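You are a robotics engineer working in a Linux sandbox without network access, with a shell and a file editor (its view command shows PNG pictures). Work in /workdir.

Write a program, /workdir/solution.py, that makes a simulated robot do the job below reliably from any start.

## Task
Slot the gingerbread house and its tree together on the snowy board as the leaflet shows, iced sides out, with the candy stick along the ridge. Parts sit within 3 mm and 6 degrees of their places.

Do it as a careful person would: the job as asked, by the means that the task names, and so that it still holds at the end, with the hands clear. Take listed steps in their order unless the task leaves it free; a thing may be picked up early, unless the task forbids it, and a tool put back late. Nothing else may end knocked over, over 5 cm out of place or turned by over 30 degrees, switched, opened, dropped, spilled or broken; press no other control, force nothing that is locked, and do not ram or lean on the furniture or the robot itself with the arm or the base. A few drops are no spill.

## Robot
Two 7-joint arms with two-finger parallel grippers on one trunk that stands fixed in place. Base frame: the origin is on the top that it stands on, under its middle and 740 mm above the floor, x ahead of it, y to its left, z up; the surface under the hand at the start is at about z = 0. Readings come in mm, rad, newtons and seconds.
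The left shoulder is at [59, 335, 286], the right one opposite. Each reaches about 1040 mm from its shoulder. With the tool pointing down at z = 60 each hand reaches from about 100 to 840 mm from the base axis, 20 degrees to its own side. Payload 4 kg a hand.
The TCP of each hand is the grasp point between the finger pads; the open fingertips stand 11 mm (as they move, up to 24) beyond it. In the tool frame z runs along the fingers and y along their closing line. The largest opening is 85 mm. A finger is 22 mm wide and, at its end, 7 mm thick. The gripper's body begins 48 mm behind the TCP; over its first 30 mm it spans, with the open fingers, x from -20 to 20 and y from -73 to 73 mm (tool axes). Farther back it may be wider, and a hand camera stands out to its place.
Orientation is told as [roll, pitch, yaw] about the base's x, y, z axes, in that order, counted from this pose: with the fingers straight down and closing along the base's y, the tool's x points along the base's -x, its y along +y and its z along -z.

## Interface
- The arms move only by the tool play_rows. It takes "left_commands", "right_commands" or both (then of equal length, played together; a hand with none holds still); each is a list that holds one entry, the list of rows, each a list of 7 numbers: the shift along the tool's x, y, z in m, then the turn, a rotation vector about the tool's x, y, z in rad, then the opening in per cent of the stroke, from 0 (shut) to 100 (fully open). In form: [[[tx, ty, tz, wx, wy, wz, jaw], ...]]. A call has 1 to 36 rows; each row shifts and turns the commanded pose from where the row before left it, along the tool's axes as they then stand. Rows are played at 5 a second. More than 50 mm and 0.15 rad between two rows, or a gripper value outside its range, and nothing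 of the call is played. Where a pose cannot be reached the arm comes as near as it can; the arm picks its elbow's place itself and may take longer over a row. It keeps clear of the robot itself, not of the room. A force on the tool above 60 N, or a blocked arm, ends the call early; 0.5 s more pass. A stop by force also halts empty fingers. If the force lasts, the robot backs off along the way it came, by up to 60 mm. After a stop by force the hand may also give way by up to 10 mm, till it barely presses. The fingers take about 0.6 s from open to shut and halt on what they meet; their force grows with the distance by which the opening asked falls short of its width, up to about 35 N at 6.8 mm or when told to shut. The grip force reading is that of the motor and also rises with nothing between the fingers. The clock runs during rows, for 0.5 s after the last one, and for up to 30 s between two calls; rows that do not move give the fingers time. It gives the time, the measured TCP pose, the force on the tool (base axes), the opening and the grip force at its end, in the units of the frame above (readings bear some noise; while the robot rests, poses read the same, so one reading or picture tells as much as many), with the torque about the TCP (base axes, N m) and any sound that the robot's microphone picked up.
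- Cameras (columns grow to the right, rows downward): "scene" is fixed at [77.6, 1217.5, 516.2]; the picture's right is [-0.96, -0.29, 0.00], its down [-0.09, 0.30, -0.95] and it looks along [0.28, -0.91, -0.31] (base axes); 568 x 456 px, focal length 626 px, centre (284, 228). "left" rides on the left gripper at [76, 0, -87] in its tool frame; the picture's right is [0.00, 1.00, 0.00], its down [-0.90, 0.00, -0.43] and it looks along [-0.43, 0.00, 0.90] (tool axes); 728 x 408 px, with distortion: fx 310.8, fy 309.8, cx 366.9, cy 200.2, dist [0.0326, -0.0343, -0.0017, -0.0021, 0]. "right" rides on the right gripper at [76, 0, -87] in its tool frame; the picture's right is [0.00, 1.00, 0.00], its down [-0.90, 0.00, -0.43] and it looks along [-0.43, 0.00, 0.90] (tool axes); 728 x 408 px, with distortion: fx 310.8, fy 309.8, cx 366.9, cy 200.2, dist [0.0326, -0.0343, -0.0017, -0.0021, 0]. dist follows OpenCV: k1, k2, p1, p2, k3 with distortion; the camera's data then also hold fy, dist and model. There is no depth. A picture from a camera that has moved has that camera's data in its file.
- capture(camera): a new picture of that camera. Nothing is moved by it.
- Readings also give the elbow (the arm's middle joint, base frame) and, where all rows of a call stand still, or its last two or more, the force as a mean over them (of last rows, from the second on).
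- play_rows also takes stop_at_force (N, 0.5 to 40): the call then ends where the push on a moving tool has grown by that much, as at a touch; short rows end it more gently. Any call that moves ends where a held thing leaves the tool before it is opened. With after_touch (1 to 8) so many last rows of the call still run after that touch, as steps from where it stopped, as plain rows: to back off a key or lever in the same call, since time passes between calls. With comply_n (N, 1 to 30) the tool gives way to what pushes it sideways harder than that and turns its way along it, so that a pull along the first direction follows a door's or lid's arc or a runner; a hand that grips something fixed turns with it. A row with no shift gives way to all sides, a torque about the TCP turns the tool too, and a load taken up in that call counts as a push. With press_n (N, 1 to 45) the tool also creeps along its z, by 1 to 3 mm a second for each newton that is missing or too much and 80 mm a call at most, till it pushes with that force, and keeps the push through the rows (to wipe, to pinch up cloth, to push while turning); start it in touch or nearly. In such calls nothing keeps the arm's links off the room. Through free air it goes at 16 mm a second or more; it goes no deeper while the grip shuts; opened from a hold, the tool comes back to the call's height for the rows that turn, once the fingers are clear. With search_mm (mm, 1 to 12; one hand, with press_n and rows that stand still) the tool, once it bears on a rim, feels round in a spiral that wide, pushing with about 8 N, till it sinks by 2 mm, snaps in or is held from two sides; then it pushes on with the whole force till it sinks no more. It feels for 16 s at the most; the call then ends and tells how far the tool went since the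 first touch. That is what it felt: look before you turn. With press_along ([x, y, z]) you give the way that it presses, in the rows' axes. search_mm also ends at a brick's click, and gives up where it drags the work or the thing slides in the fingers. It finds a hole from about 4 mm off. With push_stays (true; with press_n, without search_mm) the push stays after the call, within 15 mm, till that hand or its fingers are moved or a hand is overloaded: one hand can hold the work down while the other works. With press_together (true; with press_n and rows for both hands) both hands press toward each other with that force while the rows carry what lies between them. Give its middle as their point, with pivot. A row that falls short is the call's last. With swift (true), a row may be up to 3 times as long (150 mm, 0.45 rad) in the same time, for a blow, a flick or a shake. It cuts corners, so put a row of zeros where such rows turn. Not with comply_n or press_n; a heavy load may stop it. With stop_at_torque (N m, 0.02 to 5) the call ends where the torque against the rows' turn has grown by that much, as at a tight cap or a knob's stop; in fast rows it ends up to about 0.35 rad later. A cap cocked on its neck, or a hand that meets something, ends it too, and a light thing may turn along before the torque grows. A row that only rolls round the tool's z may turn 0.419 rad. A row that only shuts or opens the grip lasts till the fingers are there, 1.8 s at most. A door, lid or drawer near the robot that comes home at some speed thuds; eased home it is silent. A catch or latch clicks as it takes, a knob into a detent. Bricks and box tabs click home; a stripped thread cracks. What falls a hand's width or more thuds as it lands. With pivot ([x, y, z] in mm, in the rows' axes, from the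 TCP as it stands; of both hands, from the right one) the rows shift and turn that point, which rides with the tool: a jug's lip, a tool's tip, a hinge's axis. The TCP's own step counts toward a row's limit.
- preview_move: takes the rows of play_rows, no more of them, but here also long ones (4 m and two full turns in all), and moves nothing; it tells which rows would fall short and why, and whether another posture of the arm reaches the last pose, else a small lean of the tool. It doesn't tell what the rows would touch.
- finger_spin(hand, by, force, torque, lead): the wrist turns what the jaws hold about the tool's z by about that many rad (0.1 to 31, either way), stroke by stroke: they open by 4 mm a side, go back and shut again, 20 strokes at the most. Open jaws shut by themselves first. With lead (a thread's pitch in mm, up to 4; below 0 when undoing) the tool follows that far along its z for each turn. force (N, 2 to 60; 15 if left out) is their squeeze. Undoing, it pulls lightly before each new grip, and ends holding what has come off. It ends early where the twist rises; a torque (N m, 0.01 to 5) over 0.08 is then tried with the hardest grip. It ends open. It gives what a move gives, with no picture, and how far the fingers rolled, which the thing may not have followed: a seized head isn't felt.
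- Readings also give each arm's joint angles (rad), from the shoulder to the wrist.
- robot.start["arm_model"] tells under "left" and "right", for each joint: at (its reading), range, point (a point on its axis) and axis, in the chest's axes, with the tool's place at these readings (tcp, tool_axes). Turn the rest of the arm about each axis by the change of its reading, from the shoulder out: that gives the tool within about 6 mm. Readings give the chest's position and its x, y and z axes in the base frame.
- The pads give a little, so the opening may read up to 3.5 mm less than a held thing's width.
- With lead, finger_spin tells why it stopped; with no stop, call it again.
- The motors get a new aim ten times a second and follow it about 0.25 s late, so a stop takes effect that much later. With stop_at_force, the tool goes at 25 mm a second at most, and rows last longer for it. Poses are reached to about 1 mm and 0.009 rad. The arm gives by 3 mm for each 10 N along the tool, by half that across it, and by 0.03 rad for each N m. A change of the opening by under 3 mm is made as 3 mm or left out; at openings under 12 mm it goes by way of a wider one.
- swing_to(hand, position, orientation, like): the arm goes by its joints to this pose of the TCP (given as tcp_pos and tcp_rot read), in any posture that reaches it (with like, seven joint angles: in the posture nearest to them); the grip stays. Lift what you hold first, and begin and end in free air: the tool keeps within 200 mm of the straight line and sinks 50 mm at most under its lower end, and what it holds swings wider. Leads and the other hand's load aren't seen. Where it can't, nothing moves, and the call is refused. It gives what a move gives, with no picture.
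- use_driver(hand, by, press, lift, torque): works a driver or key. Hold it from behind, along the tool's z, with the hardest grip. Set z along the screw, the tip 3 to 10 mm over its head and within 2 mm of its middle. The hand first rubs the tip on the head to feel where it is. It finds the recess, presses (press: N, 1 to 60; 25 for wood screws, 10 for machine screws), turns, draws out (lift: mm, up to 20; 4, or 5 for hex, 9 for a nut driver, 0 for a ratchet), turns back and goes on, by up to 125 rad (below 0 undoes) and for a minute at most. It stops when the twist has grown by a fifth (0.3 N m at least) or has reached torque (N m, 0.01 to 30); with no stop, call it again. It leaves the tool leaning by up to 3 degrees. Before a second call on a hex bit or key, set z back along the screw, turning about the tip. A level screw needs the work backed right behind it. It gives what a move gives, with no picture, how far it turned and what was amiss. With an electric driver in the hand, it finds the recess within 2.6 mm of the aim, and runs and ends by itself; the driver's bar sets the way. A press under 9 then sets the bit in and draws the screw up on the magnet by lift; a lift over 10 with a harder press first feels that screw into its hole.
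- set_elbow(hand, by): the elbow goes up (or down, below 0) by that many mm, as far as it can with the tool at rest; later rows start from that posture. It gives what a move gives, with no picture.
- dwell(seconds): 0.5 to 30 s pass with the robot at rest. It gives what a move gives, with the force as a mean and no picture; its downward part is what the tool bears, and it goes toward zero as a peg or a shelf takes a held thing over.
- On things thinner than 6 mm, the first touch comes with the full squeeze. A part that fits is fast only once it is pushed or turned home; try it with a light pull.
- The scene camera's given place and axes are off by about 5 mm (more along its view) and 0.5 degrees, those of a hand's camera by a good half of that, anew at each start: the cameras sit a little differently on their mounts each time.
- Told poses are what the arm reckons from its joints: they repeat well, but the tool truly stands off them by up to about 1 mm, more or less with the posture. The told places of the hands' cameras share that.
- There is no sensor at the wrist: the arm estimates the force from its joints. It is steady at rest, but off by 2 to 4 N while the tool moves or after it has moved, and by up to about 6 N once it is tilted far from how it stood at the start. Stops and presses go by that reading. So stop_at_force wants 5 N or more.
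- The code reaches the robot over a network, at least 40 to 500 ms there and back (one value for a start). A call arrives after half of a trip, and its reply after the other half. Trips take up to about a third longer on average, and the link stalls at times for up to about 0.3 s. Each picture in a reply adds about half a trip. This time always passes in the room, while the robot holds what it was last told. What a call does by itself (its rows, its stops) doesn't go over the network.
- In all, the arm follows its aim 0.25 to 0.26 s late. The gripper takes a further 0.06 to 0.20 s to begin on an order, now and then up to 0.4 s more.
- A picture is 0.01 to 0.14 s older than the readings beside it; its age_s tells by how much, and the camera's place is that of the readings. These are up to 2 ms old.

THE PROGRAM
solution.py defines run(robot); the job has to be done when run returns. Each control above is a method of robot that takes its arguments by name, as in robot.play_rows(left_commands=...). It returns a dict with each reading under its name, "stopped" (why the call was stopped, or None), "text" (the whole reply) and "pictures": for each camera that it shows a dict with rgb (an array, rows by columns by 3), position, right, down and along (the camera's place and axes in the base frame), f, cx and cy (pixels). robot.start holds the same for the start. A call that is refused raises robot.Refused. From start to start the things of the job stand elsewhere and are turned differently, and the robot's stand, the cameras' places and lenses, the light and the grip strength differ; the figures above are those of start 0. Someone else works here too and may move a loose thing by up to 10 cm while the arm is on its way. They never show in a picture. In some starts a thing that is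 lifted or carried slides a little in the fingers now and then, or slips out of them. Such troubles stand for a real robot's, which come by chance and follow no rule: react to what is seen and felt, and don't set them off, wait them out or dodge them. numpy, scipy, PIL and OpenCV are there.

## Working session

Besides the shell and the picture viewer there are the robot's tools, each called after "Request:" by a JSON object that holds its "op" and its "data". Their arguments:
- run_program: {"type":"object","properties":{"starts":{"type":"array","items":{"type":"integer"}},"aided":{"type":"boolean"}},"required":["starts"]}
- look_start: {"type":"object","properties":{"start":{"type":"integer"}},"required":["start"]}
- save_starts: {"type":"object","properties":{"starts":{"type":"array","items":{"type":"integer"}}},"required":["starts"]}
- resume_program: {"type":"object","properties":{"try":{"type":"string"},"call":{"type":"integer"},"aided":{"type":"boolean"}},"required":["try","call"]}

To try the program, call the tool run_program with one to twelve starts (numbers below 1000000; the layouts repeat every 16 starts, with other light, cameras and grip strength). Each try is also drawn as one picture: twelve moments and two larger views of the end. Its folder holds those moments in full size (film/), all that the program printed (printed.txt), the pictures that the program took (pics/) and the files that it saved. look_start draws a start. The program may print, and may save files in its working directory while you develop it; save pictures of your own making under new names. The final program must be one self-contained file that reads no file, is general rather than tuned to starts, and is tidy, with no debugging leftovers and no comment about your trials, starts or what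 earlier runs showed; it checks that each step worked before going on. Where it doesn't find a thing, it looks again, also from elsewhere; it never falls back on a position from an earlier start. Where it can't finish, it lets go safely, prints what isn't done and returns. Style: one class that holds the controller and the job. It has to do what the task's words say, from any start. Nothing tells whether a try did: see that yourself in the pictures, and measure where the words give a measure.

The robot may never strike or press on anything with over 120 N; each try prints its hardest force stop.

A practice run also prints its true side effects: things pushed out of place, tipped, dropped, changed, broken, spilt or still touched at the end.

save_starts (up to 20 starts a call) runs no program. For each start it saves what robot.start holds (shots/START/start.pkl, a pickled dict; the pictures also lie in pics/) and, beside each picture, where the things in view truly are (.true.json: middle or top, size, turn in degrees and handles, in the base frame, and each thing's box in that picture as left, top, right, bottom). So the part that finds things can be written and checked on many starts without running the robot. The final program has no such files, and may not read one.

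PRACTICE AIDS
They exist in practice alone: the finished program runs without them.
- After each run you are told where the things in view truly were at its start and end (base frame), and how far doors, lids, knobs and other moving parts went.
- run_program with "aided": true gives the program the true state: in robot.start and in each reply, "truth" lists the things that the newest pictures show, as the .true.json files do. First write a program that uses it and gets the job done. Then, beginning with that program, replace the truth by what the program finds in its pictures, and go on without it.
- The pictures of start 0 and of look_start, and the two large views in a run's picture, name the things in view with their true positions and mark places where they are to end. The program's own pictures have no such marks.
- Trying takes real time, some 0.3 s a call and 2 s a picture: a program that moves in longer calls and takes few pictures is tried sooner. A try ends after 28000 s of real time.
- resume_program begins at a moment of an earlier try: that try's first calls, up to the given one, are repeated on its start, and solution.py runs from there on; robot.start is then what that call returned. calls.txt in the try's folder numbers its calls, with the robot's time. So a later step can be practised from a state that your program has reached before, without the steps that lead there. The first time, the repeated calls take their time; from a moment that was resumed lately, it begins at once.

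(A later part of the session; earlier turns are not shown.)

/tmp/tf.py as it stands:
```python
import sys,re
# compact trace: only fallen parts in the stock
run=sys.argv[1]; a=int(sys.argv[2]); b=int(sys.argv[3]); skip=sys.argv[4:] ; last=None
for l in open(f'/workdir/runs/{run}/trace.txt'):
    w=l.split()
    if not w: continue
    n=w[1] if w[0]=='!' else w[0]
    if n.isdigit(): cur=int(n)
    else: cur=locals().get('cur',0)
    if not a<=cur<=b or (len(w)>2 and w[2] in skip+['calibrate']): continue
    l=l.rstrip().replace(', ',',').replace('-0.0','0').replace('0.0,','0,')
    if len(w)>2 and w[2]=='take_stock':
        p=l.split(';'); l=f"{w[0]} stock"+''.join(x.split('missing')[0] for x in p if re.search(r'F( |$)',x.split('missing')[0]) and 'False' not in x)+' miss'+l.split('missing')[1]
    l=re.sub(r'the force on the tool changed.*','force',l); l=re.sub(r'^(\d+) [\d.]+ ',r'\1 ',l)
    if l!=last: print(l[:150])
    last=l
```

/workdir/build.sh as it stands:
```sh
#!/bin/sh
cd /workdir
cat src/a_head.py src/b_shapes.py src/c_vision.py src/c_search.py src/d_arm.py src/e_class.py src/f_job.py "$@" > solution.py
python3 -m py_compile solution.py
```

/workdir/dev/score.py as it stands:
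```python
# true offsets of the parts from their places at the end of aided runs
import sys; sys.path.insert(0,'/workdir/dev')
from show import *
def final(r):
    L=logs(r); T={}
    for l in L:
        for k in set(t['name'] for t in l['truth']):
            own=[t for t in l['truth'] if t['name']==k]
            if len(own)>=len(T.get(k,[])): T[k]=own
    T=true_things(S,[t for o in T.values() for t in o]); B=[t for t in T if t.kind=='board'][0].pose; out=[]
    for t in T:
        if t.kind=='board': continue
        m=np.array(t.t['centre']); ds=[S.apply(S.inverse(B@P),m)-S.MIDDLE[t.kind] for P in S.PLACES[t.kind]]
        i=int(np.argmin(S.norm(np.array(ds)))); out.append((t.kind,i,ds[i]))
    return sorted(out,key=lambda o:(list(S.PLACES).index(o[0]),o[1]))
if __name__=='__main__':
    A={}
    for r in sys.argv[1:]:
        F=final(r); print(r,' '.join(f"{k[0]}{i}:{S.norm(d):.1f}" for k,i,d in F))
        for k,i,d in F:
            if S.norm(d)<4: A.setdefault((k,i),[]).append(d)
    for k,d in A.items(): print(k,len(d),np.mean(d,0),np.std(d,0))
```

Request:
{"op": "run_program", "data": {"starts": [2,4,7,5], "aided": true}}

```text
start 2: the program ran to its end; ended at 721 s after 464 calls; force stops 0; side effects: none; picture: runs/025_start2/film.png
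truly, at the start (base frame, mm): snowy cake board middle [504.0, -24.0, 11.0], turned 138.0 degrees; gingerbread side wall middle [703.0, -161.0, 38.0], turned 132.0 degrees; gingerbread gable middle [588.0, -266.0, 62.0], turned 132.0 degrees; gingerbread roof middle [762.0, -286.0, 18.0], turned 132.0 degrees; short biscuit tree middle [648.0, -212.0, 40.0], turned 132.0 degrees; gingerbread side wall middle [371.0, 173.0, 38.0], turned 135.0 degrees; gingerbread gable middle [262.0, 64.0, 62.0], turned 135.0 degrees; gingerbread roof middle [250.0, 238.0, 18.0], turned 135.0 degrees; tall biscuit tree middle [318.0, 120.0, 51.0], turned 135.0 degrees; candy stick middle [163.0, 156.0, 25.0], turned -136.0 degrees; gingerbread leaflet middle [273.0, -195.0, 133.0], turned 135.0 degrees; second gingerbread board middle [272.0, 159.0, 12.0], turned 135.0 degrees; first gingerbread board middle [684.0, -260.0, 10.0], turned 132.0 degrees
truly, at the end (base frame, mm): snowy cake board middle [504.0, -24.0, 11.0], turned 138.0 degrees; gingerbread side wall middle [564.0, -78.0, 44.0], turned 47.0 degrees; gingerbread gable middle [557.0, -19.0, 68.0], turned 137.0 degrees; gingerbread roof middle [760.0, -303.0, 18.0], turned 130.0 degrees; short biscuit tree middle [466.0, 66.0, 46.0], turned 48.0 degrees; gingerbread side wall middle [497.0, -17.0, 44.0], turned -133.0 degrees; gingerbread gable middle [503.0, -78.0, 68.0], turned -43.0 degrees; gingerbread roof middle [499.0, -19.0, 99.0], turned 137.0 degrees; tall biscuit tree middle [466.0, 66.0, 57.0], turned 138.0 degrees; candy stick middle [163.0, 155.0, 25.0], turned -135.0 degrees
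Not in place: roof, candy
wall: fetch@41/0 gable: fetch@139/41 roof: short tree: nudge@273/96 relay@286/95 fetch@350/5 tall tree: relay@398/86

start 4: the program ran to its end; ended at 795 s after 448 calls; force stops 0; side effects: none; picture: runs/025_start4/film.png
truly, at the start (base frame, mm): snowy cake board middle [482.0, 9.0, 11.0], turned 36.0 degrees; gingerbread side wall middle [663.0, -144.0, 38.0], turned 131.0 degrees; gingerbread gable middle [545.0, -245.0, 62.0], turned 131.0 degrees; gingerbread roof middle [719.0, -270.0, 18.0], turned 131.0 degrees; short biscuit tree middle [606.0, -193.0, 40.0], turned 131.0 degrees; gingerbread side wall middle [361.0, 206.0, 38.0], turned 134.0 degrees; gingerbread gable middle [248.0, 99.0, 62.0], turned 134.0 degrees; gingerbread roof middle [208.0, 259.0, 18.0], turned -39.0 degrees; tall biscuit tree middle [306.0, 154.0, 51.0], turned 134.0 degrees; candy stick middle [152.0, 194.0, 25.0], turned -137.0 degrees; gingerbread leaflet middle [280.0, -233.0, 133.0], turned 136.0 degrees; second gingerbread board middle [261.0, 194.0, 12.0], turned 134.0 degrees; first gingerbread board middle [641.0, -242.0, 10.0], turned 131.0 degrees
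truly, at the end (base frame, mm): snowy cake board middle [482.0, 9.0, 11.0], turned 36.0 degrees; gingerbread side wall middle [490.0, 15.0, 44.0], turned 126.0 degrees; gingerbread gable middle [477.0, -44.0, 68.0], turned 37.0 degrees; gingerbread roof middle [549.0, -134.0, 17.0], turned -73.0 degrees; short biscuit tree middle [576.0, 29.0, 46.0], turned 126.0 degrees; gingerbread side wall middle [417.0, -38.0, 44.0], turned -54.0 degrees; gingerbread gable middle [430.0, 21.0, 68.0], turned -144.0 degrees; gingerbread roof middle [204.0, 263.0, 18.0], turned -42.0 degrees; tall biscuit tree middle [576.0, 29.0, 57.0], turned -144.0 degrees; candy stick middle [152.0, 194.0, 25.0], turned -134.0 degrees; gingerbread leaflet middle [280.0, -233.0, 133.0], turned 136.0 degrees
Not in place: roof, roof, candy
wall: nudge@43/104 relay@56/104 nudge@99/96 relay@112/89 gable: fetch@222/1 roof: short tree: fetch@354/15 tall tree: fetch@400/18

start 7: the program ran to its end; ended at 635 s after 384 calls; force stops 0; side effects: none; picture: runs/025_start7/film.png
truly, at the start (base frame, mm): snowy cake board middle [511.0, -18.0, 11.0], turned 127.0 degrees; gingerbread side wall middle [704.0, -159.0, 38.0], turned 135.0 degrees; gingerbread gable middle [594.0, -269.0, 62.0], turned 135.0 degrees; gingerbread roof middle [769.0, -281.0, 18.0], turned 135.0 degrees; short biscuit tree middle [651.0, -212.0, 40.0], turned 135.0 degrees; gingerbread side wall middle [371.0, 173.0, 38.0], turned 135.0 degrees; gingerbread gable middle [262.0, 64.0, 62.0], turned 135.0 degrees; gingerbread roof middle [235.0, 263.0, 18.0], turned -142.0 degrees; tall biscuit tree middle [318.0, 120.0, 51.0], turned 135.0 degrees; candy stick middle [163.0, 156.0, 25.0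], turned -135.0 degrees; gingerbread leaflet middle [284.0, -241.0, 133.0], turned 135.0 degrees; second gingerbread board middle [272.0, 159.0, 12.0], turned 135.0 degrees; first gingerbread board middle [689.0, -258.0, 10.0], turned 135.0 degrees
truly, at the end (base frame, mm): snowy cake board middle [511.0, -18.0, 11.0], turned 127.0 degrees; gingerbread side wall middle [558.0, -82.0, 44.0], turned 37.0 degrees; gingerbread gable middle [543.0, -331.0, 8.0], turned 120.0 degrees; gingerbread roof middle [769.0, -281.0, 18.0], turned 135.0 degrees; short biscuit tree middle [490.0, 77.0, 46.0], turned 37.0 degrees; gingerbread side wall middle [506.0, -10.0, 44.0], turned -143.0 degrees; gingerbread gable middle [262.0, 64.0, 62.0], turned 135.0 degrees; gingerbread roof middle [235.0, 263.0, 18.0], turned -142.0 degrees; tall biscuit tree middle [490.0, 77.0, 57.0], turned 127.0 degrees; candy stick middle [163.0, 156.0, 25.0], turned -134.0 degrees; gingerbread leaflet middle [282.0, -242.0, 133.0], turned 135.0 degrees
Not in place: gable, gable, roof, roof, candy
wall: fetch@53/1 gable: nudge@126/100 relay@139/99 nudge@187/95 relay@200/95 nudge@221/95 relay@234/95 nudge@255/95 short tree: fetch@290/0 tall tree: fetch@337/18

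start 5: the program ran to its end; ended at 610 s after 386 calls; force stops 0; side effects: none; picture: runs/025_start5/film.png
truly, at the start (base frame, mm): snowy cake board middle [464.0, -13.0, 11.0], turned -9.0 degrees; gingerbread side wall middle [485.0, -260.0, 38.0], turned 90.0 degrees; gingerbread gable middle [330.0, -260.0, 62.0], turned 90.0 degrees; gingerbread roof middle [495.0, -404.0, 18.0], turned 164.0 degrees; short biscuit tree middle [410.0, -260.0, 40.0], turned 90.0 degrees; gingerbread side wall middle [485.0, 210.0, 38.0], turned 90.0 degrees; gingerbread gable middle [330.0, 210.0, 62.0], turned 90.0 degrees; gingerbread roof middle [445.0, 342.0, 18.0], turned 90.0 degrees; tall biscuit tree middle [410.0, 210.0, 51.0], turned 90.0 degrees; candy stick middle [325.0, 345.0, 25.0], turned 179.0 degrees; first gingerbread board middle [405.0, -320.0, 10.0], turned 90.0 degrees; second gingerbread board middle [405.0, 270.0, 12.0], turned 90.0 degrees; gingerbread leaflet middle [170.0, -9.0, 133.0], turned 90.0 degrees
truly, at the end (base frame, mm): snowy cake board middle [464.0, -13.0, 11.0], turned -9.0 degrees; gingerbread side wall middle [528.0, -254.0, 10.0], turned 90.0 degrees; gingerbread gable middle [330.0, -260.0, 62.0], turned 90.0 degrees; gingerbread roof middle [495.0, -404.0, 18.0], turned 164.0 degrees; short biscuit tree middle [544.0, -67.0, 46.0], turned 81.0 degrees; gingerbread side wall middle [485.0, 210.0, 38.0], turned 90.0 degrees; gingerbread gable middle [330.0, 210.0, 62.0], turned 90.0 degrees; gingerbread roof middle [446.0, 344.0, 18.0], turned 90.0 degrees; tall biscuit tree middle [365.0, 258.0, 12.0], turned 36.0 degrees; candy stick middle [325.0, 345.0, 25.0], turned 180.0 degrees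; first gingerbread board middle [405.0, -320.0, 10.0], turned 90.0 degrees
Not in place: wall, wall, gable, gable, roof, roof, candy, tall tree
wall: nudge@47/108 relay@60/101 nudge@98/103 relay@111/102 nudge@135/102 relay@148/101 nudge@171/102 short tree: relay@206/105 tall tree: nudge@276/89 nudge@289/90 nudge@302/89 nudge@315/90 nudge@328/91 nudge@341/89 nudge@354/90
```

```bash
cd /workdir && sed -i "s/s\.gap=/s.near=/g; s/getattr(s,'gap',1e9)/getattr(s,'near',1e9)/" dev/fake2.py && python3 dev/fake2.py 1 4; ./build.sh dev/logged.py dev/drop.py; echo "shove: $(grep -c 'def shove' solution.py) nudge: $(grep -c nudge\( solution.py)"; python3 /tmp/tf.py 025_start5 47 140 close_in | grep -v next_plan | cut -c1-120 | head -24
```

```text
0 wall {'joint': (0.23, 'wall', 'l7'), 'leaf': (58.35, 'relay', '')} l4/90 -> True r4/0 []
1 gable {'joint': (-0.15, 'relay', 'l7'), 'leaf': (57.32, 'relay', '')} r3/0 r7/0 r4/90 -> True r13/0 []
2 short tree {'joint': (0.23, 'short tree', 'r7'), 'leaf': (65.55, 'relay', '')} r6/90 -> True []
3 tall tree {'joint': (0.13, 'relay', 'l6'), 'leaf': (60.38, 'relay', '')} l4/0 l6/90 -> True []
shove: 3 nudge: 0
47 stock wall s0.93 err[-0.1,-0.9,0] tilt108F  miss []
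   ! 49 71.8 stopped in row 11 (right hand): force
51 nudge False [40,0,0.0]
60 stock wall s0.98 err[0.1,-1.5,-0.4] tilt102F  miss []
86 squeeze True 62.1 5.3N
86 take True right wall f[-4.6,-0.6,7.4]
89 look_at_load  wall s0.17 err[-1.2,25.2,-4.5] tilt103 moved[0,0,0,0,0,0] o59.7
89 relay False
98 stock wall s0.17 err[-0.1,-1.4,0.1] tilt103F  miss []
   ! 100 157.3 stopped in row 9 (right hand): force
102 nudge False [40,0,0.0]
111 stock wall s0.97 err[0.2,-0.4,-0.1] tilt102F  miss []
123 squeeze True 61.5 5.7N
123 take True right wall f[-4.2,-0.6,8.7]
126 look_at_load  wall s0.35 err[5.4,23.5,-6.5] tilt102 moved[4.6,-1.0,0.3,1.1,0.5,0.0] o58.8
126 relay False
135 stock wall s0.35 err[0.5,-0.5,-0.1] tilt102F  miss []
   ! 137 211.2 stopped in row 9 (right hand): force
139 nudge False [40,0,0.0]
```

Request:
{"op": "run_program", "data": {"starts": [2,5,7], "aided": true}}

```text
start 2: the program ran to its end; ended at 450 s after 282 calls; force stops 0; side effects: none; picture: runs/026_start2/film.png
truly, at the start (base frame, mm): snowy cake board middle [504.0, -24.0, 11.0], turned 138.0 degrees; gingerbread side wall middle [703.0, -161.0, 38.0], turned 132.0 degrees; gingerbread gable middle [588.0, -266.0, 62.0], turned 132.0 degrees; gingerbread roof middle [762.0, -286.0, 18.0], turned 132.0 degrees; short biscuit tree middle [648.0, -212.0, 40.0], turned 132.0 degrees; gingerbread side wall middle [371.0, 173.0, 38.0], turned 135.0 degrees; gingerbread gable middle [262.0, 64.0, 62.0], turned 135.0 degrees; gingerbread roof middle [250.0, 238.0, 18.0], turned 135.0 degrees; tall biscuit tree middle [318.0, 120.0, 51.0], turned 135.0 degrees; candy stick middle [163.0, 156.0, 25.0], turned -136.0 degrees; gingerbread leaflet middle [273.0,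 -195.0, 133.0], turned 135.0 degrees; second gingerbread board middle [272.0, 159.0, 12.0], turned 135.0 degrees; first gingerbread board middle [684.0, -260.0, 10.0], turned 132.0 degrees
truly, at the end (base frame, mm): snowy cake board middle [504.0, -24.0, 11.0], turned 138.0 degrees; gingerbread side wall middle [778.0, -168.0, 9.0], turned 134.0 degrees; gingerbread gable middle [589.0, -266.0, 62.0], turned 132.0 degrees; gingerbread roof middle [769.0, -298.0, 18.0], turned 119.0 degrees; short biscuit tree middle [467.0, 65.0, 46.0], turned -132.0 degrees; gingerbread side wall middle [563.0, -78.0, 44.0], turned 48.0 degrees; gingerbread gable middle [262.0, 64.0, 62.0], turned 135.0 degrees; gingerbread roof middle [250.0, 238.0, 18.0], turned 135.0 degrees; tall biscuit tree middle [370.0, 72.0, 14.0], turned -119.0 degrees; candy stick middle [163.0, 156.0, 25.0], turned -135.0 degrees
Not in place: wall, gable, gable, roof, roof, candy, tall tree
wall: shove@41/109 short tree: relay@96/94 tall tree: shove@177/106 shove@189/85 shove@201/85 shove@213/86 shove@225/87 shove@237/87 shove@249/88

start 5: the program ran to its end; ended at 554 s after 344 calls; force stops 0; side effects: none; picture: runs/026_start5/film.png
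truly, at the start (base frame, mm): snowy cake board middle [464.0, -13.0, 11.0], turned -9.0 degrees; gingerbread side wall middle [485.0, -260.0, 38.0], turned 90.0 degrees; gingerbread gable middle [330.0, -260.0, 62.0], turned 90.0 degrees; gingerbread roof middle [495.0, -404.0, 18.0], turned 164.0 degrees; short biscuit tree middle [410.0, -260.0, 40.0], turned 90.0 degrees; gingerbread side wall middle [485.0, 210.0, 38.0], turned 90.0 degrees; gingerbread gable middle [330.0, 210.0, 62.0], turned 90.0 degrees; gingerbread roof middle [445.0, 342.0, 18.0], turned 90.0 degrees; tall biscuit tree middle [410.0, 210.0, 51.0], turned 90.0 degrees; candy stick middle [325.0, 345.0, 25.0], turned 179.0 degrees; first gingerbread board middle [405.0, -320.0, 10.0], turned 90.0 degrees; second gingerbread board middle [405.0, 270.0, 12.0], turned 90.0 degrees; gingerbread leaflet middle [170.0, -9.0, 133.0], turned 90.0 degrees
truly, at the end (base frame, mm): snowy cake board middle [464.0, -13.0, 11.0], turned -9.0 degrees; gingerbread side wall middle [518.0, -268.0, 10.0], turned 92.0 degrees; gingerbread gable middle [321.0, -265.0, 62.0], turned 92.0 degrees; gingerbread roof middle [490.0, -403.0, 18.0], turned 166.0 degrees; short biscuit tree middle [545.0, -67.0, 46.0], turned -99.0 degrees; gingerbread side wall middle [474.0, -15.0, 44.0], turned 81.0 degrees; gingerbread gable middle [330.0, 210.0, 62.0], turned 90.0 degrees; gingerbread roof middle [445.0, 342.0, 18.0], turned 90.0 degrees; tall biscuit tree middle [546.0, -67.0, 57.0], turned 170.0 degrees; candy stick middle [325.0, 345.0, 25.0], turned -180.0 degrees; first gingerbread board middle [397.0, -322.0, 10.0], turned 92.0 degrees
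Not in place: wall, gable, gable, roof, roof, candy
wall: relay@45/102 shove@83/102 relay@95/104 short tree: relay@161/97 tall tree: relay@231/97 shove@296/103 relay@309/101

start 7: the program ran to its end; ended at 448 s after 254 calls; force stops 0; side effects: none; picture: runs/026_start7/film.png
truly, at the start (base frame, mm): snowy cake board middle [511.0, -18.0, 11.0], turned 127.0 degrees; gingerbread side wall middle [704.0, -159.0, 38.0], turned 135.0 degrees; gingerbread gable middle [594.0, -269.0, 62.0], turned 135.0 degrees; gingerbread roof middle [769.0, -281.0, 18.0], turned 135.0 degrees; short biscuit tree middle [651.0, -212.0, 40.0], turned 135.0 degrees; gingerbread side wall middle [371.0, 173.0, 38.0], turned 135.0 degrees; gingerbread gable middle [262.0, 64.0, 62.0], turned 135.0 degrees; gingerbread roof middle [235.0, 263.0, 18.0], turned -142.0 degrees; tall biscuit tree middle [318.0, 120.0, 51.0], turned 135.0 degrees; candy stick middle [163.0, 156.0, 25.0], turned -135.0 degrees; gingerbread leaflet middle [284.0, -241.0, 133.0], turned 135.0 degrees; second gingerbread board middle [272.0, 159.0, 12.0], turned 135.0 degrees; first gingerbread board middle [689.0, -258.0, 10.0], turned 135.0 degrees
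truly, at the end (base frame, mm): snowy cake board middle [511.0, -18.0, 11.0], turned 127.0 degrees; gingerbread side wall middle [771.0, -162.0, 8.0], turned 123.0 degrees; gingerbread gable middle [575.0, -295.0, 62.0], turned 144.0 degrees; gingerbread roof middle [750.0, -284.0, 18.0], turned 143.0 degrees; short biscuit tree middle [544.0, -224.0, 12.0], turned 44.0 degrees; gingerbread side wall middle [558.0, -82.0, 44.0], turned 37.0 degrees; gingerbread gable middle [262.0, 64.0, 62.0], turned 135.0 degrees; gingerbread roof middle [235.0, 263.0, 18.0], turned -142.0 degrees; tall biscuit tree middle [318.0, 120.0, 51.0], turned 135.0 degrees; candy stick middle [163.0, 156.0, 25.0], turned -134.0 degrees; gingerbread leaflet middle [284.0, -241.0, 133.0], turned 135.0 degrees
Not in place: wall, gable, gable, roof, roof, candy, short tree, tall tree
wall: shove@41/98 short tree: shove@97/117 shove@109/86 shove@121/90 relay@133/89 shove@183/91 shove@195/89 shove@207/91 shove@219/95
```

```bash
cd /workdir && cp -r src /tmp/src_026 && ./build.sh dev/logged.py && grep -c DROP solution.py
```

```text
0
```

Request:
{"op": "run_program", "data": {"starts": [36,37,38,39,40,41,42,43,44,45], "aided": true}}

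```text
start 36: the program ran to its end; ended at 370 s after 247 calls; force stops 0; side effects: none; picture: runs/027_start36/film.png
truly, at the start (base frame, mm): snowy cake board middle [482.0, 9.0, 11.0], turned 36.0 degrees; gingerbread side wall middle [663.0, -144.0, 38.0], turned 131.0 degrees; gingerbread gable middle [545.0, -245.0, 62.0], turned 131.0 degrees; gingerbread roof middle [719.0, -270.0, 18.0], turned 131.0 degrees; short biscuit tree middle [606.0, -193.0, 40.0], turned 131.0 degrees; gingerbread side wall middle [361.0, 206.0, 38.0], turned 134.0 degrees; gingerbread gable middle [248.0, 99.0, 62.0], turned 134.0 degrees; gingerbread roof middle [208.0, 259.0, 18.0], turned -39.0 degrees; tall biscuit tree middle [306.0, 154.0, 51.0], turned 134.0 degrees; candy stick middle [152.0, 194.0, 25.0], turned -137.0 degrees; gingerbread leaflet middle [280.0, -233.0, 133.0], turned 136.0 degrees; first gingerbread board middle [641.0, -242.0, 10.0], turned 131.0 degrees; second gingerbread board middle [261.0, 194.0, 12.0], turned 134.0 degrees
truly, at the end (base frame, mm): snowy cake board middle [482.0, 9.0, 11.0], turned 36.0 degrees; gingerbread side wall middle [417.0, -38.0, 44.0], turned -54.0 degrees; gingerbread gable middle [477.0, -44.0, 68.0], turned 36.0 degrees; gingerbread roof middle [489.0, 14.0, 99.0], turned -144.0 degrees; short biscuit tree middle [576.0, 30.0, 46.0], turned 127.0 degrees; gingerbread side wall middle [490.0, 15.0, 44.0], turned 126.0 degrees; gingerbread gable middle [431.0, 21.0, 68.0], turned -144.0 degrees; gingerbread roof middle [419.0, -37.0, 99.0], turned 36.0 degrees; tall biscuit tree middle [576.0, 30.0, 57.0], turned 37.0 degrees; candy stick middle [454.0, -12.0, 127.0], turned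 -144.0 degrees; gingerbread leaflet middle [280.0, -233.0, 133.0], turned 136.0 degrees
The house and its tree are built.

start 37: the program ran to its end; ended at 340 s after 254 calls; force stops 0; side effects: none; picture: runs/027_start37/film.png
truly, at the start (base frame, mm): snowy cake board middle [464.0, -13.0, 11.0], turned -9.0 degrees; gingerbread side wall middle [485.0, -260.0, 38.0], turned 90.0 degrees; gingerbread gable middle [330.0, -260.0, 62.0], turned 90.0 degrees; gingerbread roof middle [495.0, -404.0, 18.0], turned 164.0 degrees; short biscuit tree middle [410.0, -260.0, 40.0], turned 90.0 degrees; gingerbread side wall middle [485.0, 210.0, 38.0], turned 90.0 degrees; gingerbread gable middle [330.0, 210.0, 62.0], turned 90.0 degrees; gingerbread roof middle [445.0, 342.0, 18.0], turned 90.0 degrees; tall biscuit tree middle [410.0, 210.0, 51.0], turned 90.0 degrees; candy stick middle [325.0, 345.0, 25.0], turned 179.0 degrees; first gingerbread board middle [405.0, -320.0, 10.0], turned 90.0 degrees; second gingerbread board middle [405.0, 270.0, 12.0], turned 90.0 degrees; gingerbread leaflet middle [170.0, -9.0, 133.0], turned 90.0 degrees
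truly, at the end (base frame, mm): snowy cake board middle [464.0, -13.0, 11.0], turned -9.0 degrees; gingerbread side wall middle [474.0, -14.0, 44.0], turned 81.0 degrees; gingerbread gable middle [423.0, -47.0, 68.0], turned -9.0 degrees; gingerbread roof middle [387.0, -1.0, 99.0], turned 171.0 degrees; short biscuit tree middle [545.0, -67.0, 46.0], turned 81.0 degrees; gingerbread side wall middle [385.0, 0.0, 44.0], turned -99.0 degrees; gingerbread gable middle [436.0, 32.0, 68.0], turned 171.0 degrees; gingerbread roof middle [472.0, -14.0, 99.0], turned -9.0 degrees; tall biscuit tree middle [545.0, -66.0, 57.0], turned 170.0 degrees; candy stick middle [429.0, -9.0, 127.0], turned 171.0 degrees; first gingerbread board middle [405.0, -320.0, 10.0], turned 90.0 degrees
The house and its tree are built.

start 38: the program ran to its end; ended at 487 s after 359 calls; force stops 0; side effects: none; picture: runs/027_start38/film.png
truly, at the start (base frame, mm): snowy cake board middle [473.0, 9.0, 11.0], turned 131.0 degrees; gingerbread side wall middle [668.0, -129.0, 38.0], turned 135.0 degrees; gingerbread gable middle [559.0, -239.0, 62.0], turned 135.0 degrees; gingerbread roof middle [778.0, -214.0, 18.0], turned -48.0 degrees; short biscuit tree middle [616.0, -182.0, 40.0], turned 135.0 degrees; gingerbread side wall middle [336.0, 209.0, 38.0], turned 135.0 degrees; gingerbread gable middle [226.0, 99.0, 62.0], turned 135.0 degrees; gingerbread roof middle [201.0, 276.0, 18.0], turned -121.0 degrees; tall biscuit tree middle [283.0, 156.0, 51.0], turned 135.0 degrees; candy stick middle [127.0, 191.0, 25.0], turned -135.0 degrees; gingerbread leaflet middle [262.0, -223.0, 133.0], turned 137.0 degrees; second gingerbread board middle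 [237.0, 194.0, 12.0], turned 135.0 degrees; first gingerbread board middle [655.0, -228.0, 10.0], turned 135.0 degrees
truly, at the end (base frame, mm): snowy cake board middle [474.0, 9.0, 11.0], turned 131.0 degrees; gingerbread side wall middle [467.0, 17.0, 44.0], turned -139.0 degrees; gingerbread gable middle [527.0, 9.0, 68.0], turned 131.0 degrees; gingerbread roof middle [468.0, 15.0, 99.0], turned -48.0 degrees; short biscuit tree middle [446.0, 103.0, 46.0], turned -139.0 degrees; gingerbread side wall middle [526.0, -51.0, 44.0], turned 41.0 degrees; gingerbread gable middle [467.0, -44.0, 68.0], turned -49.0 degrees; gingerbread roof middle [525.0, -50.0, 99.0], turned 132.0 degrees; tall biscuit tree middle [447.0, 102.0, 57.0], turned 130.0 degrees; candy stick middle [497.0, -17.0, 127.0], turned -48.0 degrees; gingerbread leaflet middle [262.0, -223.0, 133.0], turned 137.0 degrees
The house and its tree are built.

start 39: the program ran to its end; ended at 457 s after 288 calls; force stops 0; side effects: none; picture: runs/027_start39/film.png
truly, at the start (base frame, mm): snowy cake board middle [511.0, -18.0, 11.0], turned 127.0 degrees; gingerbread side wall middle [704.0, -159.0, 38.0], turned 135.0 degrees; gingerbread gable middle [594.0, -269.0, 62.0], turned 135.0 degrees; gingerbread roof middle [769.0, -281.0, 18.0], turned 135.0 degrees; short biscuit tree middle [651.0, -212.0, 40.0], turned 135.0 degrees; gingerbread side wall middle [371.0, 173.0, 38.0], turned 135.0 degrees; gingerbread gable middle [262.0, 64.0, 62.0], turned 135.0 degrees; gingerbread roof middle [235.0, 263.0, 18.0], turned -142.0 degrees; tall biscuit tree middle [318.0, 120.0, 51.0], turned 135.0 degrees; candy stick middle [163.0, 156.0, 25.0], turned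 -135.0 degrees; gingerbread leaflet middle [284.0, -241.0, 133.0], turned 135.0 degrees; second gingerbread board middle [272.0, 159.0, 12.0], turned 135.0 degrees; first gingerbread board middle [689.0, -258.0, 10.0], turned 135.0 degrees
truly, at the end (base frame, mm): snowy cake board middle [511.0, -18.0, 11.0], turned 127.0 degrees; gingerbread side wall middle [505.0, -11.0, 44.0], turned -143.0 degrees; gingerbread gable middle [564.0, -22.0, 68.0], turned 127.0 degrees; gingerbread roof middle [557.0, -81.0, 99.0], turned 128.0 degrees; short biscuit tree middle [491.0, 77.0, 46.0], turned -143.0 degrees; gingerbread side wall middle [559.0, -83.0, 44.0], turned 37.0 degrees; gingerbread gable middle [501.0, -71.0, 68.0], turned -53.0 degrees; gingerbread roof middle [507.0, -12.0, 99.0], turned 128.0 degrees; tall biscuit tree middle [491.0, 77.0, 57.0], turned 128.0 degrees; candy stick middle [532.0, -46.0, 127.0], turned -52.0 degrees; gingerbread leaflet middle [284.0, -241.0, 133.0], turned 135.0 degrees
The house and its tree are built.

start 40: the program ran to its end; ended at 364 s after 251 calls; force stops 0; side effects: none; picture: runs/027_start40/film.png
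truly, at the start (base frame, mm): snowy cake board middle [468.0, 3.0, 11.0], turned -114.0 degrees; gingerbread side wall middle [668.0, -124.0, 38.0], turned 135.0 degrees; gingerbread gable middle [559.0, -233.0, 62.0], turned 135.0 degrees; gingerbread roof middle [764.0, -228.0, 18.0], turned 111.0 degrees; short biscuit tree middle [615.0, -177.0, 40.0], turned 135.0 degrees; gingerbread side wall middle [346.0, 203.0, 38.0], turned 133.0 degrees; gingerbread gable middle [233.0, 97.0, 62.0], turned 133.0 degrees; gingerbread roof middle [227.0, 272.0, 18.0], turned 133.0 degrees; tall biscuit tree middle [291.0, 152.0, 51.0], turned 133.0 degrees; candy stick middle [137.0, 192.0, 25.0], turned -138.0 degrees; gingerbread leaflet middle [263.0, -227.0, 133.0], turned 146.0 degrees; second gingerbread board middle [247.0, 192.0, 12.0], turned 133.0 degrees; first gingerbread board middle [654.0, -223.0, 10.0], turned 135.0 degrees
truly, at the end (base frame, mm): snowy cake board middle [468.0, 3.0, 11.0], turned -114.0 degrees; gingerbread side wall middle [464.0, -6.0, 44.0], turned -25.0 degrees; gingerbread gable middle [446.0, 52.0, 68.0], turned -115.0 degrees; gingerbread roof middle [501.0, 74.0, 99.0], turned 65.0 degrees; short biscuit tree middle [395.0, -61.0, 46.0], turned 155.0 degrees; gingerbread side wall middle [501.0, 76.0, 44.0], turned 156.0 degrees; gingerbread gable middle [519.0, 19.0, 68.0], turned 65.0 degrees; gingerbread roof middle [464.0, -3.0, 99.0], turned 65.0 degrees; tall biscuit tree middle [395.0, -61.0, 57.0], turned 65.0 degrees; candy stick middle [482.0, 35.0, 127.0], turned -115.0 degrees; gingerbread leaflet middle [263.0, -227.0, 133.0], turned 146.0 degrees
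The house and its tree are built.

start 41: the program ran to its end; ended at 354 s after 256 calls; force stops 0; side effects: none; picture: runs/027_start41/film.png
truly, at the start (base frame, mm): snowy cake board middle [484.0, -46.0, 11.0], turned 135.0 degrees; gingerbread side wall middle [702.0, -166.0, 38.0], turned 130.0 degrees; gingerbread gable middle [584.0, -266.0, 62.0], turned 130.0 degrees; gingerbread roof middle [756.0, -293.0, 18.0], turned 130.0 degrees; short biscuit tree middle [645.0, -214.0, 40.0], turned 130.0 degrees; gingerbread side wall middle [377.0, 186.0, 38.0], turned 138.0 degrees; gingerbread gable middle [272.0, 72.0, 62.0], turned 138.0 degrees; gingerbread roof middle [215.0, 240.0, 18.0], turned 41.0 degrees; tall biscuit tree middle [326.0, 131.0, 51.0], turned 138.0 degrees; candy stick middle [169.0, 159.0, 25.0], turned -132.0 degrees; gingerbread leaflet middle [279.0, -220.0, 133.0], turned 134.0 degrees; first gingerbread board middle [680.0, -264.0, 10.0], turned 130.0 degrees; second gingerbread board middle [279.0, 168.0, 12.0], turned 138.0 degrees
truly, at the end (base frame, mm): snowy cake board middle [484.0, -46.0, 11.0], turned 135.0 degrees; gingerbread side wall middle [541.0, -102.0, 44.0], turned 45.0 degrees; gingerbread gable middle [537.0, -43.0, 68.0], turned 135.0 degrees; gingerbread roof middle [540.0, -101.0, 99.0], turned 135.0 degrees; short biscuit tree middle [450.0, 45.0, 46.0], turned 45.0 degrees; gingerbread side wall middle [477.0, -39.0, 44.0], turned -135.0 degrees; gingerbread gable middle [481.0, -99.0, 68.0], turned -45.0 degrees; gingerbread roof middle [479.0, -41.0, 99.0], turned -45.0 degrees; tall biscuit tree middle [450.0, 44.0, 57.0], turned 135.0 degrees; candy stick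 middle [509.0, -71.0, 127.0], turned -45.0 degrees; gingerbread leaflet middle [279.0, -220.0, 133.0], turned 134.0 degrees
The house and its tree are built.

start 42: the program ran to its end; ended at 399 s after 255 calls; force stops 0; side effects: none; picture: runs/027_start42/film.png
truly, at the start (base frame, mm): snowy cake board middle [473.0, 7.0, 11.0], turned 129.0 degrees; gingerbread side wall middle [668.0, -124.0, 38.0], turned 135.0 degrees; gingerbread gable middle [559.0, -233.0, 62.0], turned 135.0 degrees; gingerbread roof middle [743.0, -254.0, 18.0], turned 135.0 degrees; short biscuit tree middle [615.0, -177.0, 40.0], turned 135.0 degrees; gingerbread side wall middle [336.0, 209.0, 38.0], turned 135.0 degrees; gingerbread gable middle [226.0, 99.0, 62.0], turned 135.0 degrees; gingerbread roof middle [214.0, 274.0, 18.0], turned 135.0 degrees; tall biscuit tree middle [283.0, 156.0, 51.0], turned 135.0 degrees; candy stick middle [127.0, 191.0, 25.0], turned -136.0 degrees; gingerbread leaflet middle [250.0, -188.0, 133.0], turned 142.0 degrees; second gingerbread board middle [237.0, 194.0, 12.0], turned 135.0 degrees; first gingerbread board middle [654.0, -223.0, 10.0], turned 135.0 degrees
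truly, at the end (base frame, mm): snowy cake board middle [473.0, 6.0, 11.0], turned 129.0 degrees; gingerbread side wall middle [524.0, -56.0, 44.0], turned 39.0 degrees; gingerbread gable middle [526.0, 4.0, 68.0], turned 129.0 degrees; gingerbread roof middle [523.0, -54.0, 99.0], turned 129.0 degrees; short biscuit tree middle [448.0, 100.0, 46.0], turned -141.0 degrees; gingerbread side wall middle [467.0, 14.0, 44.0], turned -141.0 degrees; gingerbread gable middle [464.0, -46.0, 68.0], turned -51.0 degrees; gingerbread roof middle [468.0, 13.0, 99.0], turned 129.0 degrees; tall biscuit tree middle [448.0, 100.0, 57.0], turned 129.0 degrees; candy stick middle [495.0, -21.0, 127.0], turned -51.0 degrees
The house and its tree are built.

start 43: the program ran to its end; ended at 468 s after 289 calls; force stops 0; side effects: none; picture: runs/027_start43/film.png
truly, at the start (base frame, mm): snowy cake board middle [465.0, 10.0, 11.0], turned 135.0 degrees; gingerbread side wall middle [673.0, -133.0, 38.0], turned 128.0 degrees; gingerbread gable middle [551.0, -229.0, 62.0], turned 128.0 degrees; gingerbread roof middle [723.0, -262.0, 18.0], turned 128.0 degrees; short biscuit tree middle [614.0, -180.0, 40.0], turned 128.0 degrees; gingerbread side wall middle [336.0, 209.0, 38.0], turned 135.0 degrees; gingerbread gable middle [226.0, 99.0, 62.0], turned 135.0 degrees; gingerbread roof middle [214.0, 274.0, 18.0], turned 135.0 degrees; tall biscuit tree middle [283.0, 156.0, 51.0], turned 135.0 degrees; candy stick middle [127.0, 191.0, 25.0], turned -136.0 degrees; gingerbread leaflet middle [240.0, -242.0, 133.0], turned 144.0 degrees; second gingerbread board middle [237.0, 194.0, 12.0], turned 135.0 degrees; first gingerbread board middle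 [647.0, -230.0, 10.0], turned 128.0 degrees
truly, at the end (base frame, mm): snowy cake board middle [465.0, 10.0, 11.0], turned 135.0 degrees; gingerbread side wall middle [521.0, -47.0, 44.0], turned 45.0 degrees; gingerbread gable middle [518.0, 14.0, 68.0], turned 135.0 degrees; gingerbread roof middle [520.0, -45.0, 99.0], turned 135.0 degrees; short biscuit tree middle [429.0, 100.0, 46.0], turned 46.0 degrees; gingerbread side wall middle [458.0, 17.0, 44.0], turned -135.0 degrees; gingerbread gable middle [462.0, -43.0, 68.0], turned -45.0 degrees; gingerbread roof middle [460.0, 16.0, 99.0], turned 135.0 degrees; tall biscuit tree middle [429.0, 100.0, 57.0], turned 136.0 degrees; candy stick middle [490.0, -15.0, 127.0], turned 135.0 degrees; gingerbread leaflet middle [240.0, -242.0, 133.0], turned 144.0 degrees
The house and its tree are built.

start 44: the program ran to its end; ended at 496 s after 268 calls; force stops 0; side effects: none; picture: runs/027_start44/film.png
truly, at the start (base frame, mm): snowy cake board middle [486.0, 23.0, 11.0], turned 31.0 degrees; gingerbread side wall middle [677.0, -135.0, 38.0], turned 130.0 degrees; gingerbread gable middle [558.0, -234.0, 62.0], turned 130.0 degrees; gingerbread roof middle [678.0, -313.0, 18.0], turned -52.0 degrees; short biscuit tree middle [619.0, -183.0, 40.0], turned 130.0 degrees; gingerbread side wall middle [351.0, 200.0, 38.0], turned 134.0 degrees; gingerbread gable middle [239.0, 92.0, 62.0], turned 134.0 degrees; gingerbread roof middle [230.0, 267.0, 18.0], turned 134.0 degrees; tall biscuit tree middle [297.0, 148.0, 51.0], turned 134.0 degrees; candy stick middle [142.0, 186.0, 25.0], turned -137.0 degrees; first gingerbread board middle [654.0, -232.0, 10.0], turned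 130.0 degrees; second gingerbread board middle [252.0, 188.0, 12.0], turned 134.0 degrees; gingerbread leaflet middle [223.0, -209.0, 133.0], turned 136.0 degrees
truly, at the end (base frame, mm): snowy cake board middle [486.0, 23.0, 11.0], turned 31.0 degrees; gingerbread side wall middle [418.0, -19.0, 44.0], turned -59.0 degrees; gingerbread gable middle [477.0, -29.0, 68.0], turned 31.0 degrees; gingerbread roof middle [493.0, 27.0, 99.0], turned 31.0 degrees; short biscuit tree middle [582.0, 34.0, 46.0], turned 121.0 degrees; gingerbread side wall middle [495.0, 28.0, 44.0], turned 121.0 degrees; gingerbread gable middle [436.0, 39.0, 68.0], turned -149.0 degrees; gingerbread roof middle [419.0, -18.0, 99.0], turned -149.0 degrees; tall biscuit tree middle [582.0, 34.0, 57.0], turned -149.0 degrees; candy stick middle [237.0, 135.0, 13.0], turned -139.0 degrees
Not in place: candy

start 45: the program ran to its end; ended at 500 s after 270 calls; force stops 0; side effects: none; picture: runs/027_start45/film.png
truly, at the start (base frame, mm): snowy cake board middle [452.0, 19.0, 11.0], turned -127.0 degrees; gingerbread side wall middle [661.0, -134.0, 38.0], turned 136.0 degrees; gingerbread gable middle [552.0, -245.0, 62.0], turned 136.0 degrees; gingerbread roof middle [710.0, -277.0, 18.0], turned -41.0 degrees; short biscuit tree middle [608.0, -187.0, 40.0], turned 136.0 degrees; gingerbread side wall middle [336.0, 209.0, 38.0], turned 135.0 degrees; gingerbread gable middle [226.0, 99.0, 62.0], turned 135.0 degrees; gingerbread roof middle [214.0, 274.0, 18.0], turned 135.0 degrees; tall biscuit tree middle [283.0, 156.0, 51.0], turned 135.0 degrees; candy stick middle [127.0, 191.0, 25.0], turned -136.0 degrees; gingerbread leaflet middle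 [262.0, -222.0, 133.0], turned 144.0 degrees; second gingerbread board middle [237.0, 194.0, 12.0], turned 135.0 degrees; first gingerbread board middle [648.0, -233.0, 10.0], turned 136.0 degrees
truly, at the end (base frame, mm): snowy cake board middle [452.0, 19.0, 11.0], turned -127.0 degrees; gingerbread side wall middle [446.0, 11.0, 44.0], turned -37.0 degrees; gingerbread gable middle [442.0, 71.0, 68.0], turned -127.0 degrees; gingerbread roof middle [447.0, 13.0, 99.0], turned 53.0 degrees; short biscuit tree middle [368.0, -27.0, 46.0], turned 143.0 degrees; gingerbread side wall middle [501.0, 83.0, 44.0], turned 143.0 degrees; gingerbread gable middle [506.0, 23.0, 68.0], turned 53.0 degrees; gingerbread roof middle [500.0, 81.0, 99.0], turned 53.0 degrees; tall biscuit tree middle [368.0, -26.0, 57.0], turned 53.0 degrees; candy stick middle [474.0, 47.0, 127.0], turned -127.0 degrees; gingerbread leaflet middle [262.0, -222.0, 133.0], turned 144.0 degrees
The house and its tree are built.
```

```bash
cd /workdir; ls; ls src dev; wc -l src/*; python3 /tmp/tf.py 027_start44 150 268
```

```text
__pycache__
build.sh
dev
pics
runs
shots
solution.py
src
start0
dev:
aided.py
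base.py
data.py
drop.py
exp1.py
exp2.py
exp3.py
exp4.py
exp5.py
fake.py
fake2.py
geo.py
kin.py
logged.py
score.py
show.py
viz.py

src:
a_head.py
b_shapes.py
c_search.py
c_vision.py
d_arm.py
e_class.py
f_job.py
   96 src/a_head.py
  146 src/b_shapes.py
  256 src/c_search.py
  207 src/c_vision.py
   68 src/d_arm.py
  403 src/e_class.py
  454 src/f_job.py
 1630 total
151 look_at_load  roof s0.83 err[-0.4,0.6,0.5] tilt40 moved[-0.8,0.4,-0.1,-0.1,0.5,0.1] o21.1
151 bring True board s0.96 err[0.3,-0.1,0.0] tilt0
154 look_at_load  roof s0.84 err[-1.4,0.2,0.0] tilt40 moved[-1.1,0.4,0.8,-0.1,0.5,0.1] o21.1
154 slot_in True off[-1.0,-0.3,-0.3,-0.1,0.4,0.0] f[1.8,1.0,0.0]
159 check True roof s0.86 err[-1.1,0.3,0.4] tilt40 place 0 off[0,0,0,0,0,0.0]
159 next_plan  candy right place 0 cost 7 grip [0,0,18.5,0,0,179.1]
165 close_in True candy s0.75 err[-1.1,0.5,0] tilt90
167 squeeze True 9.6 20.5N
167 take True right candy f[-0.1,-0.2,2.6]
   ! 169 309.2 stopped in row 5 (right hand): the held thing left the tool; the commanded pose is now the measured one []
169 bring False board s0.99 err[0,0.1,0.0] tilt0
178 stock candy s0.65 err[6.5,-0.1,-2.0] tilt90F  miss []
178 next_plan  candy right place 0 cost 63 grip [0,0,23.0,0,0,179.1]
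187 close_in True candy s0.56 err[4.5,0.4,1.1] tilt90
   ! 188 342.8 stopped in row 10 (right hand): force
190 take False right candy f[0.2,0.3,-0.6]
199 stock candy s0.56 err[0.1,0.1,-1.4] tilt90F  miss []
199 next_plan  short tree right place 0 cost 4 grip [0,0,56.0,0,0,0.0]
205 close_in True short tree s0.83 err[0.9,-0.7,0.0] tilt0
209 squeeze True 6.8 2.5N
209 take True right short tree f[0.5,0.6,2.0]
213 look_at_load  short tree s0.71 err[0.8,-0.7,0.4] tilt1 moved[-0.1,-0.2,1.1,0.2,0.2,0.1] o6.8
216 look_at_load  short tree s0.66 err[0.6,-0.2,-0.8] tilt0 moved[0.2,-0.1,-0.6,0.4,-0.1,-0.1] o6.8
216 bring True board s1.00 err[0.1,-0.5,0.0] tilt0
219 look_at_load  short tree s0.72 err[1.7,-0.4,1.1] tilt0 moved[0.5,-0.1,1.8,0.4,0.1,0] o6.8
219 slot_in True off[0.2,-0.5,1.1,-0.1,0.2,-0.2] f[-0.3,0.7,3.6]
224 check True short tree s0.92 err[1.1,0.3,0.0] tilt0 place 0 off[0,0,0,0,0,0]
224 next_plan  tall tree right place 0 cost 5 grip [0,0,90.5,0,0,0.0]
230 close_in True tall tree s0.89 err[0.7,-0.5,0.0] tilt0
232 squeeze True 6.8 3.4N
232 take True right tall tree f[-0.2,0.8,1.0]
236 look_at_load  tall tree s0.62 err[-0.2,-1.0,-0.1] tilt1 moved[0,-0.1,0.2,0.3,0,-0.1] o6.8
239 look_at_load  tall tree s0.62 err[-0.5,-1.2,0] tilt0 moved[-0.1,-0.1,-0.2,0.2,0,0] o6.8
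239 bring True board s0.94 err[0.3,0.4,0.0] tilt0
242 look_at_load  tall tree s0.74 err[-0.3,-1.4,-0.6] tilt0 moved[0,-0.1,0,0.3,0.1,0] o6.8
242 slot_in True off[0.1,-0.3,-0.5,0,0.3,-0.1] f[1.2,1.3,1.8]
247 check True tall tree s0.91 err[0.6,0.7,0.0] tilt0 place 0 off[0,0,0,0,0,0.0]
247 next_plan  None
258 stock candy s0.56 err[4.7,-1.6,0.4] tilt90F  miss []
258 next_plan  None
266 stock candy s0.56 err[4.9,-1.5,1.0] tilt90F  miss []
```

```bash
cd /workdir; python3 dev/score.py 027_start3{6..9} 027_start4{0..5}
```

```text
027_start36 w0:0.2 w1:0.3 g0:0.3 g1:0.9 r0:1.5 r1:1.1 c0:0.5 s0:1.8 t0:1.8
027_start37 w0:0.6 w1:0.5 g0:0.3 g1:0.4 r0:1.2 r1:1.1 c0:1.5 s0:0.8 t0:0.4
027_start38 w0:0.6 w1:0.6 g0:0.3 g1:0.5 r0:1.5 r1:1.1 c0:0.4 s0:1.4 t0:0.6
027_start39 w0:1.0 w1:1.1 g0:0.3 g1:1.3 r0:1.1 r1:1.6 c0:0.1 s0:1.2 t0:1.2
027_start40 w0:0.2 w1:0.5 g0:0.9 g1:0.4 r0:1.6 r1:1.8 c0:0.3 s0:0.7 t0:0.7
027_start41 w0:0.1 w1:0.7 g0:0.6 g1:0.6 r0:1.0 r1:1.6 c0:0.4 s0:0.5 t0:0.5
027_start42 w0:0.4 w1:0.7 g0:0.3 g1:0.5 r0:1.6 r1:1.6 c0:0.2 s0:0.8 t0:0.8
027_start43 w0:0.1 w1:0.7 g0:0.5 g1:0.6 r0:1.2 r1:1.0 c0:0.4 s0:2.1 t0:2.1
027_start44 w0:0.5 w1:1.0 g0:0.6 g1:0.7 r0:1.2 r1:1.6 c0:279.1 s0:0.0 t0:0.0
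027_start45 w0:0.0 w1:0.9 g0:0.9 g1:1.0 r0:1.1 r1:1.7 c0:0.9 s0:0.9 t0:1.5
('wall', 0) 10 [0.07 0.02 0.  ] [0.3  0.34 0.  ]
('wall', 1) 10 [-0.1  -0.12  0.  ] [0.61 0.37 0.  ]
('gable', 0) 10 [-0.1   0.11 -0.25] [0.38 0.26 0.  ]
('gable', 1) 10 [ 0.17  0.11 -0.25] [0.58 0.35 0.  ]
('roof', 0) 10 [ 0.95 -0.26 -0.44] [0.43 0.48 0.36]
('roof', 1) 10 [ 1.16 -0.09 -0.26] [0.19 0.79 0.16]
('candy', 0) 9 [-0.21  0.11 -0.1 ] [0.57 0.27 0.  ]
('short tree', 0) 10 [ 0.1  -0.37  0.  ] [0.97 0.57 0.  ]
('tall tree', 0) 10 [0.07 0.2  0.  ] [0.67 0.92 0.  ]
```

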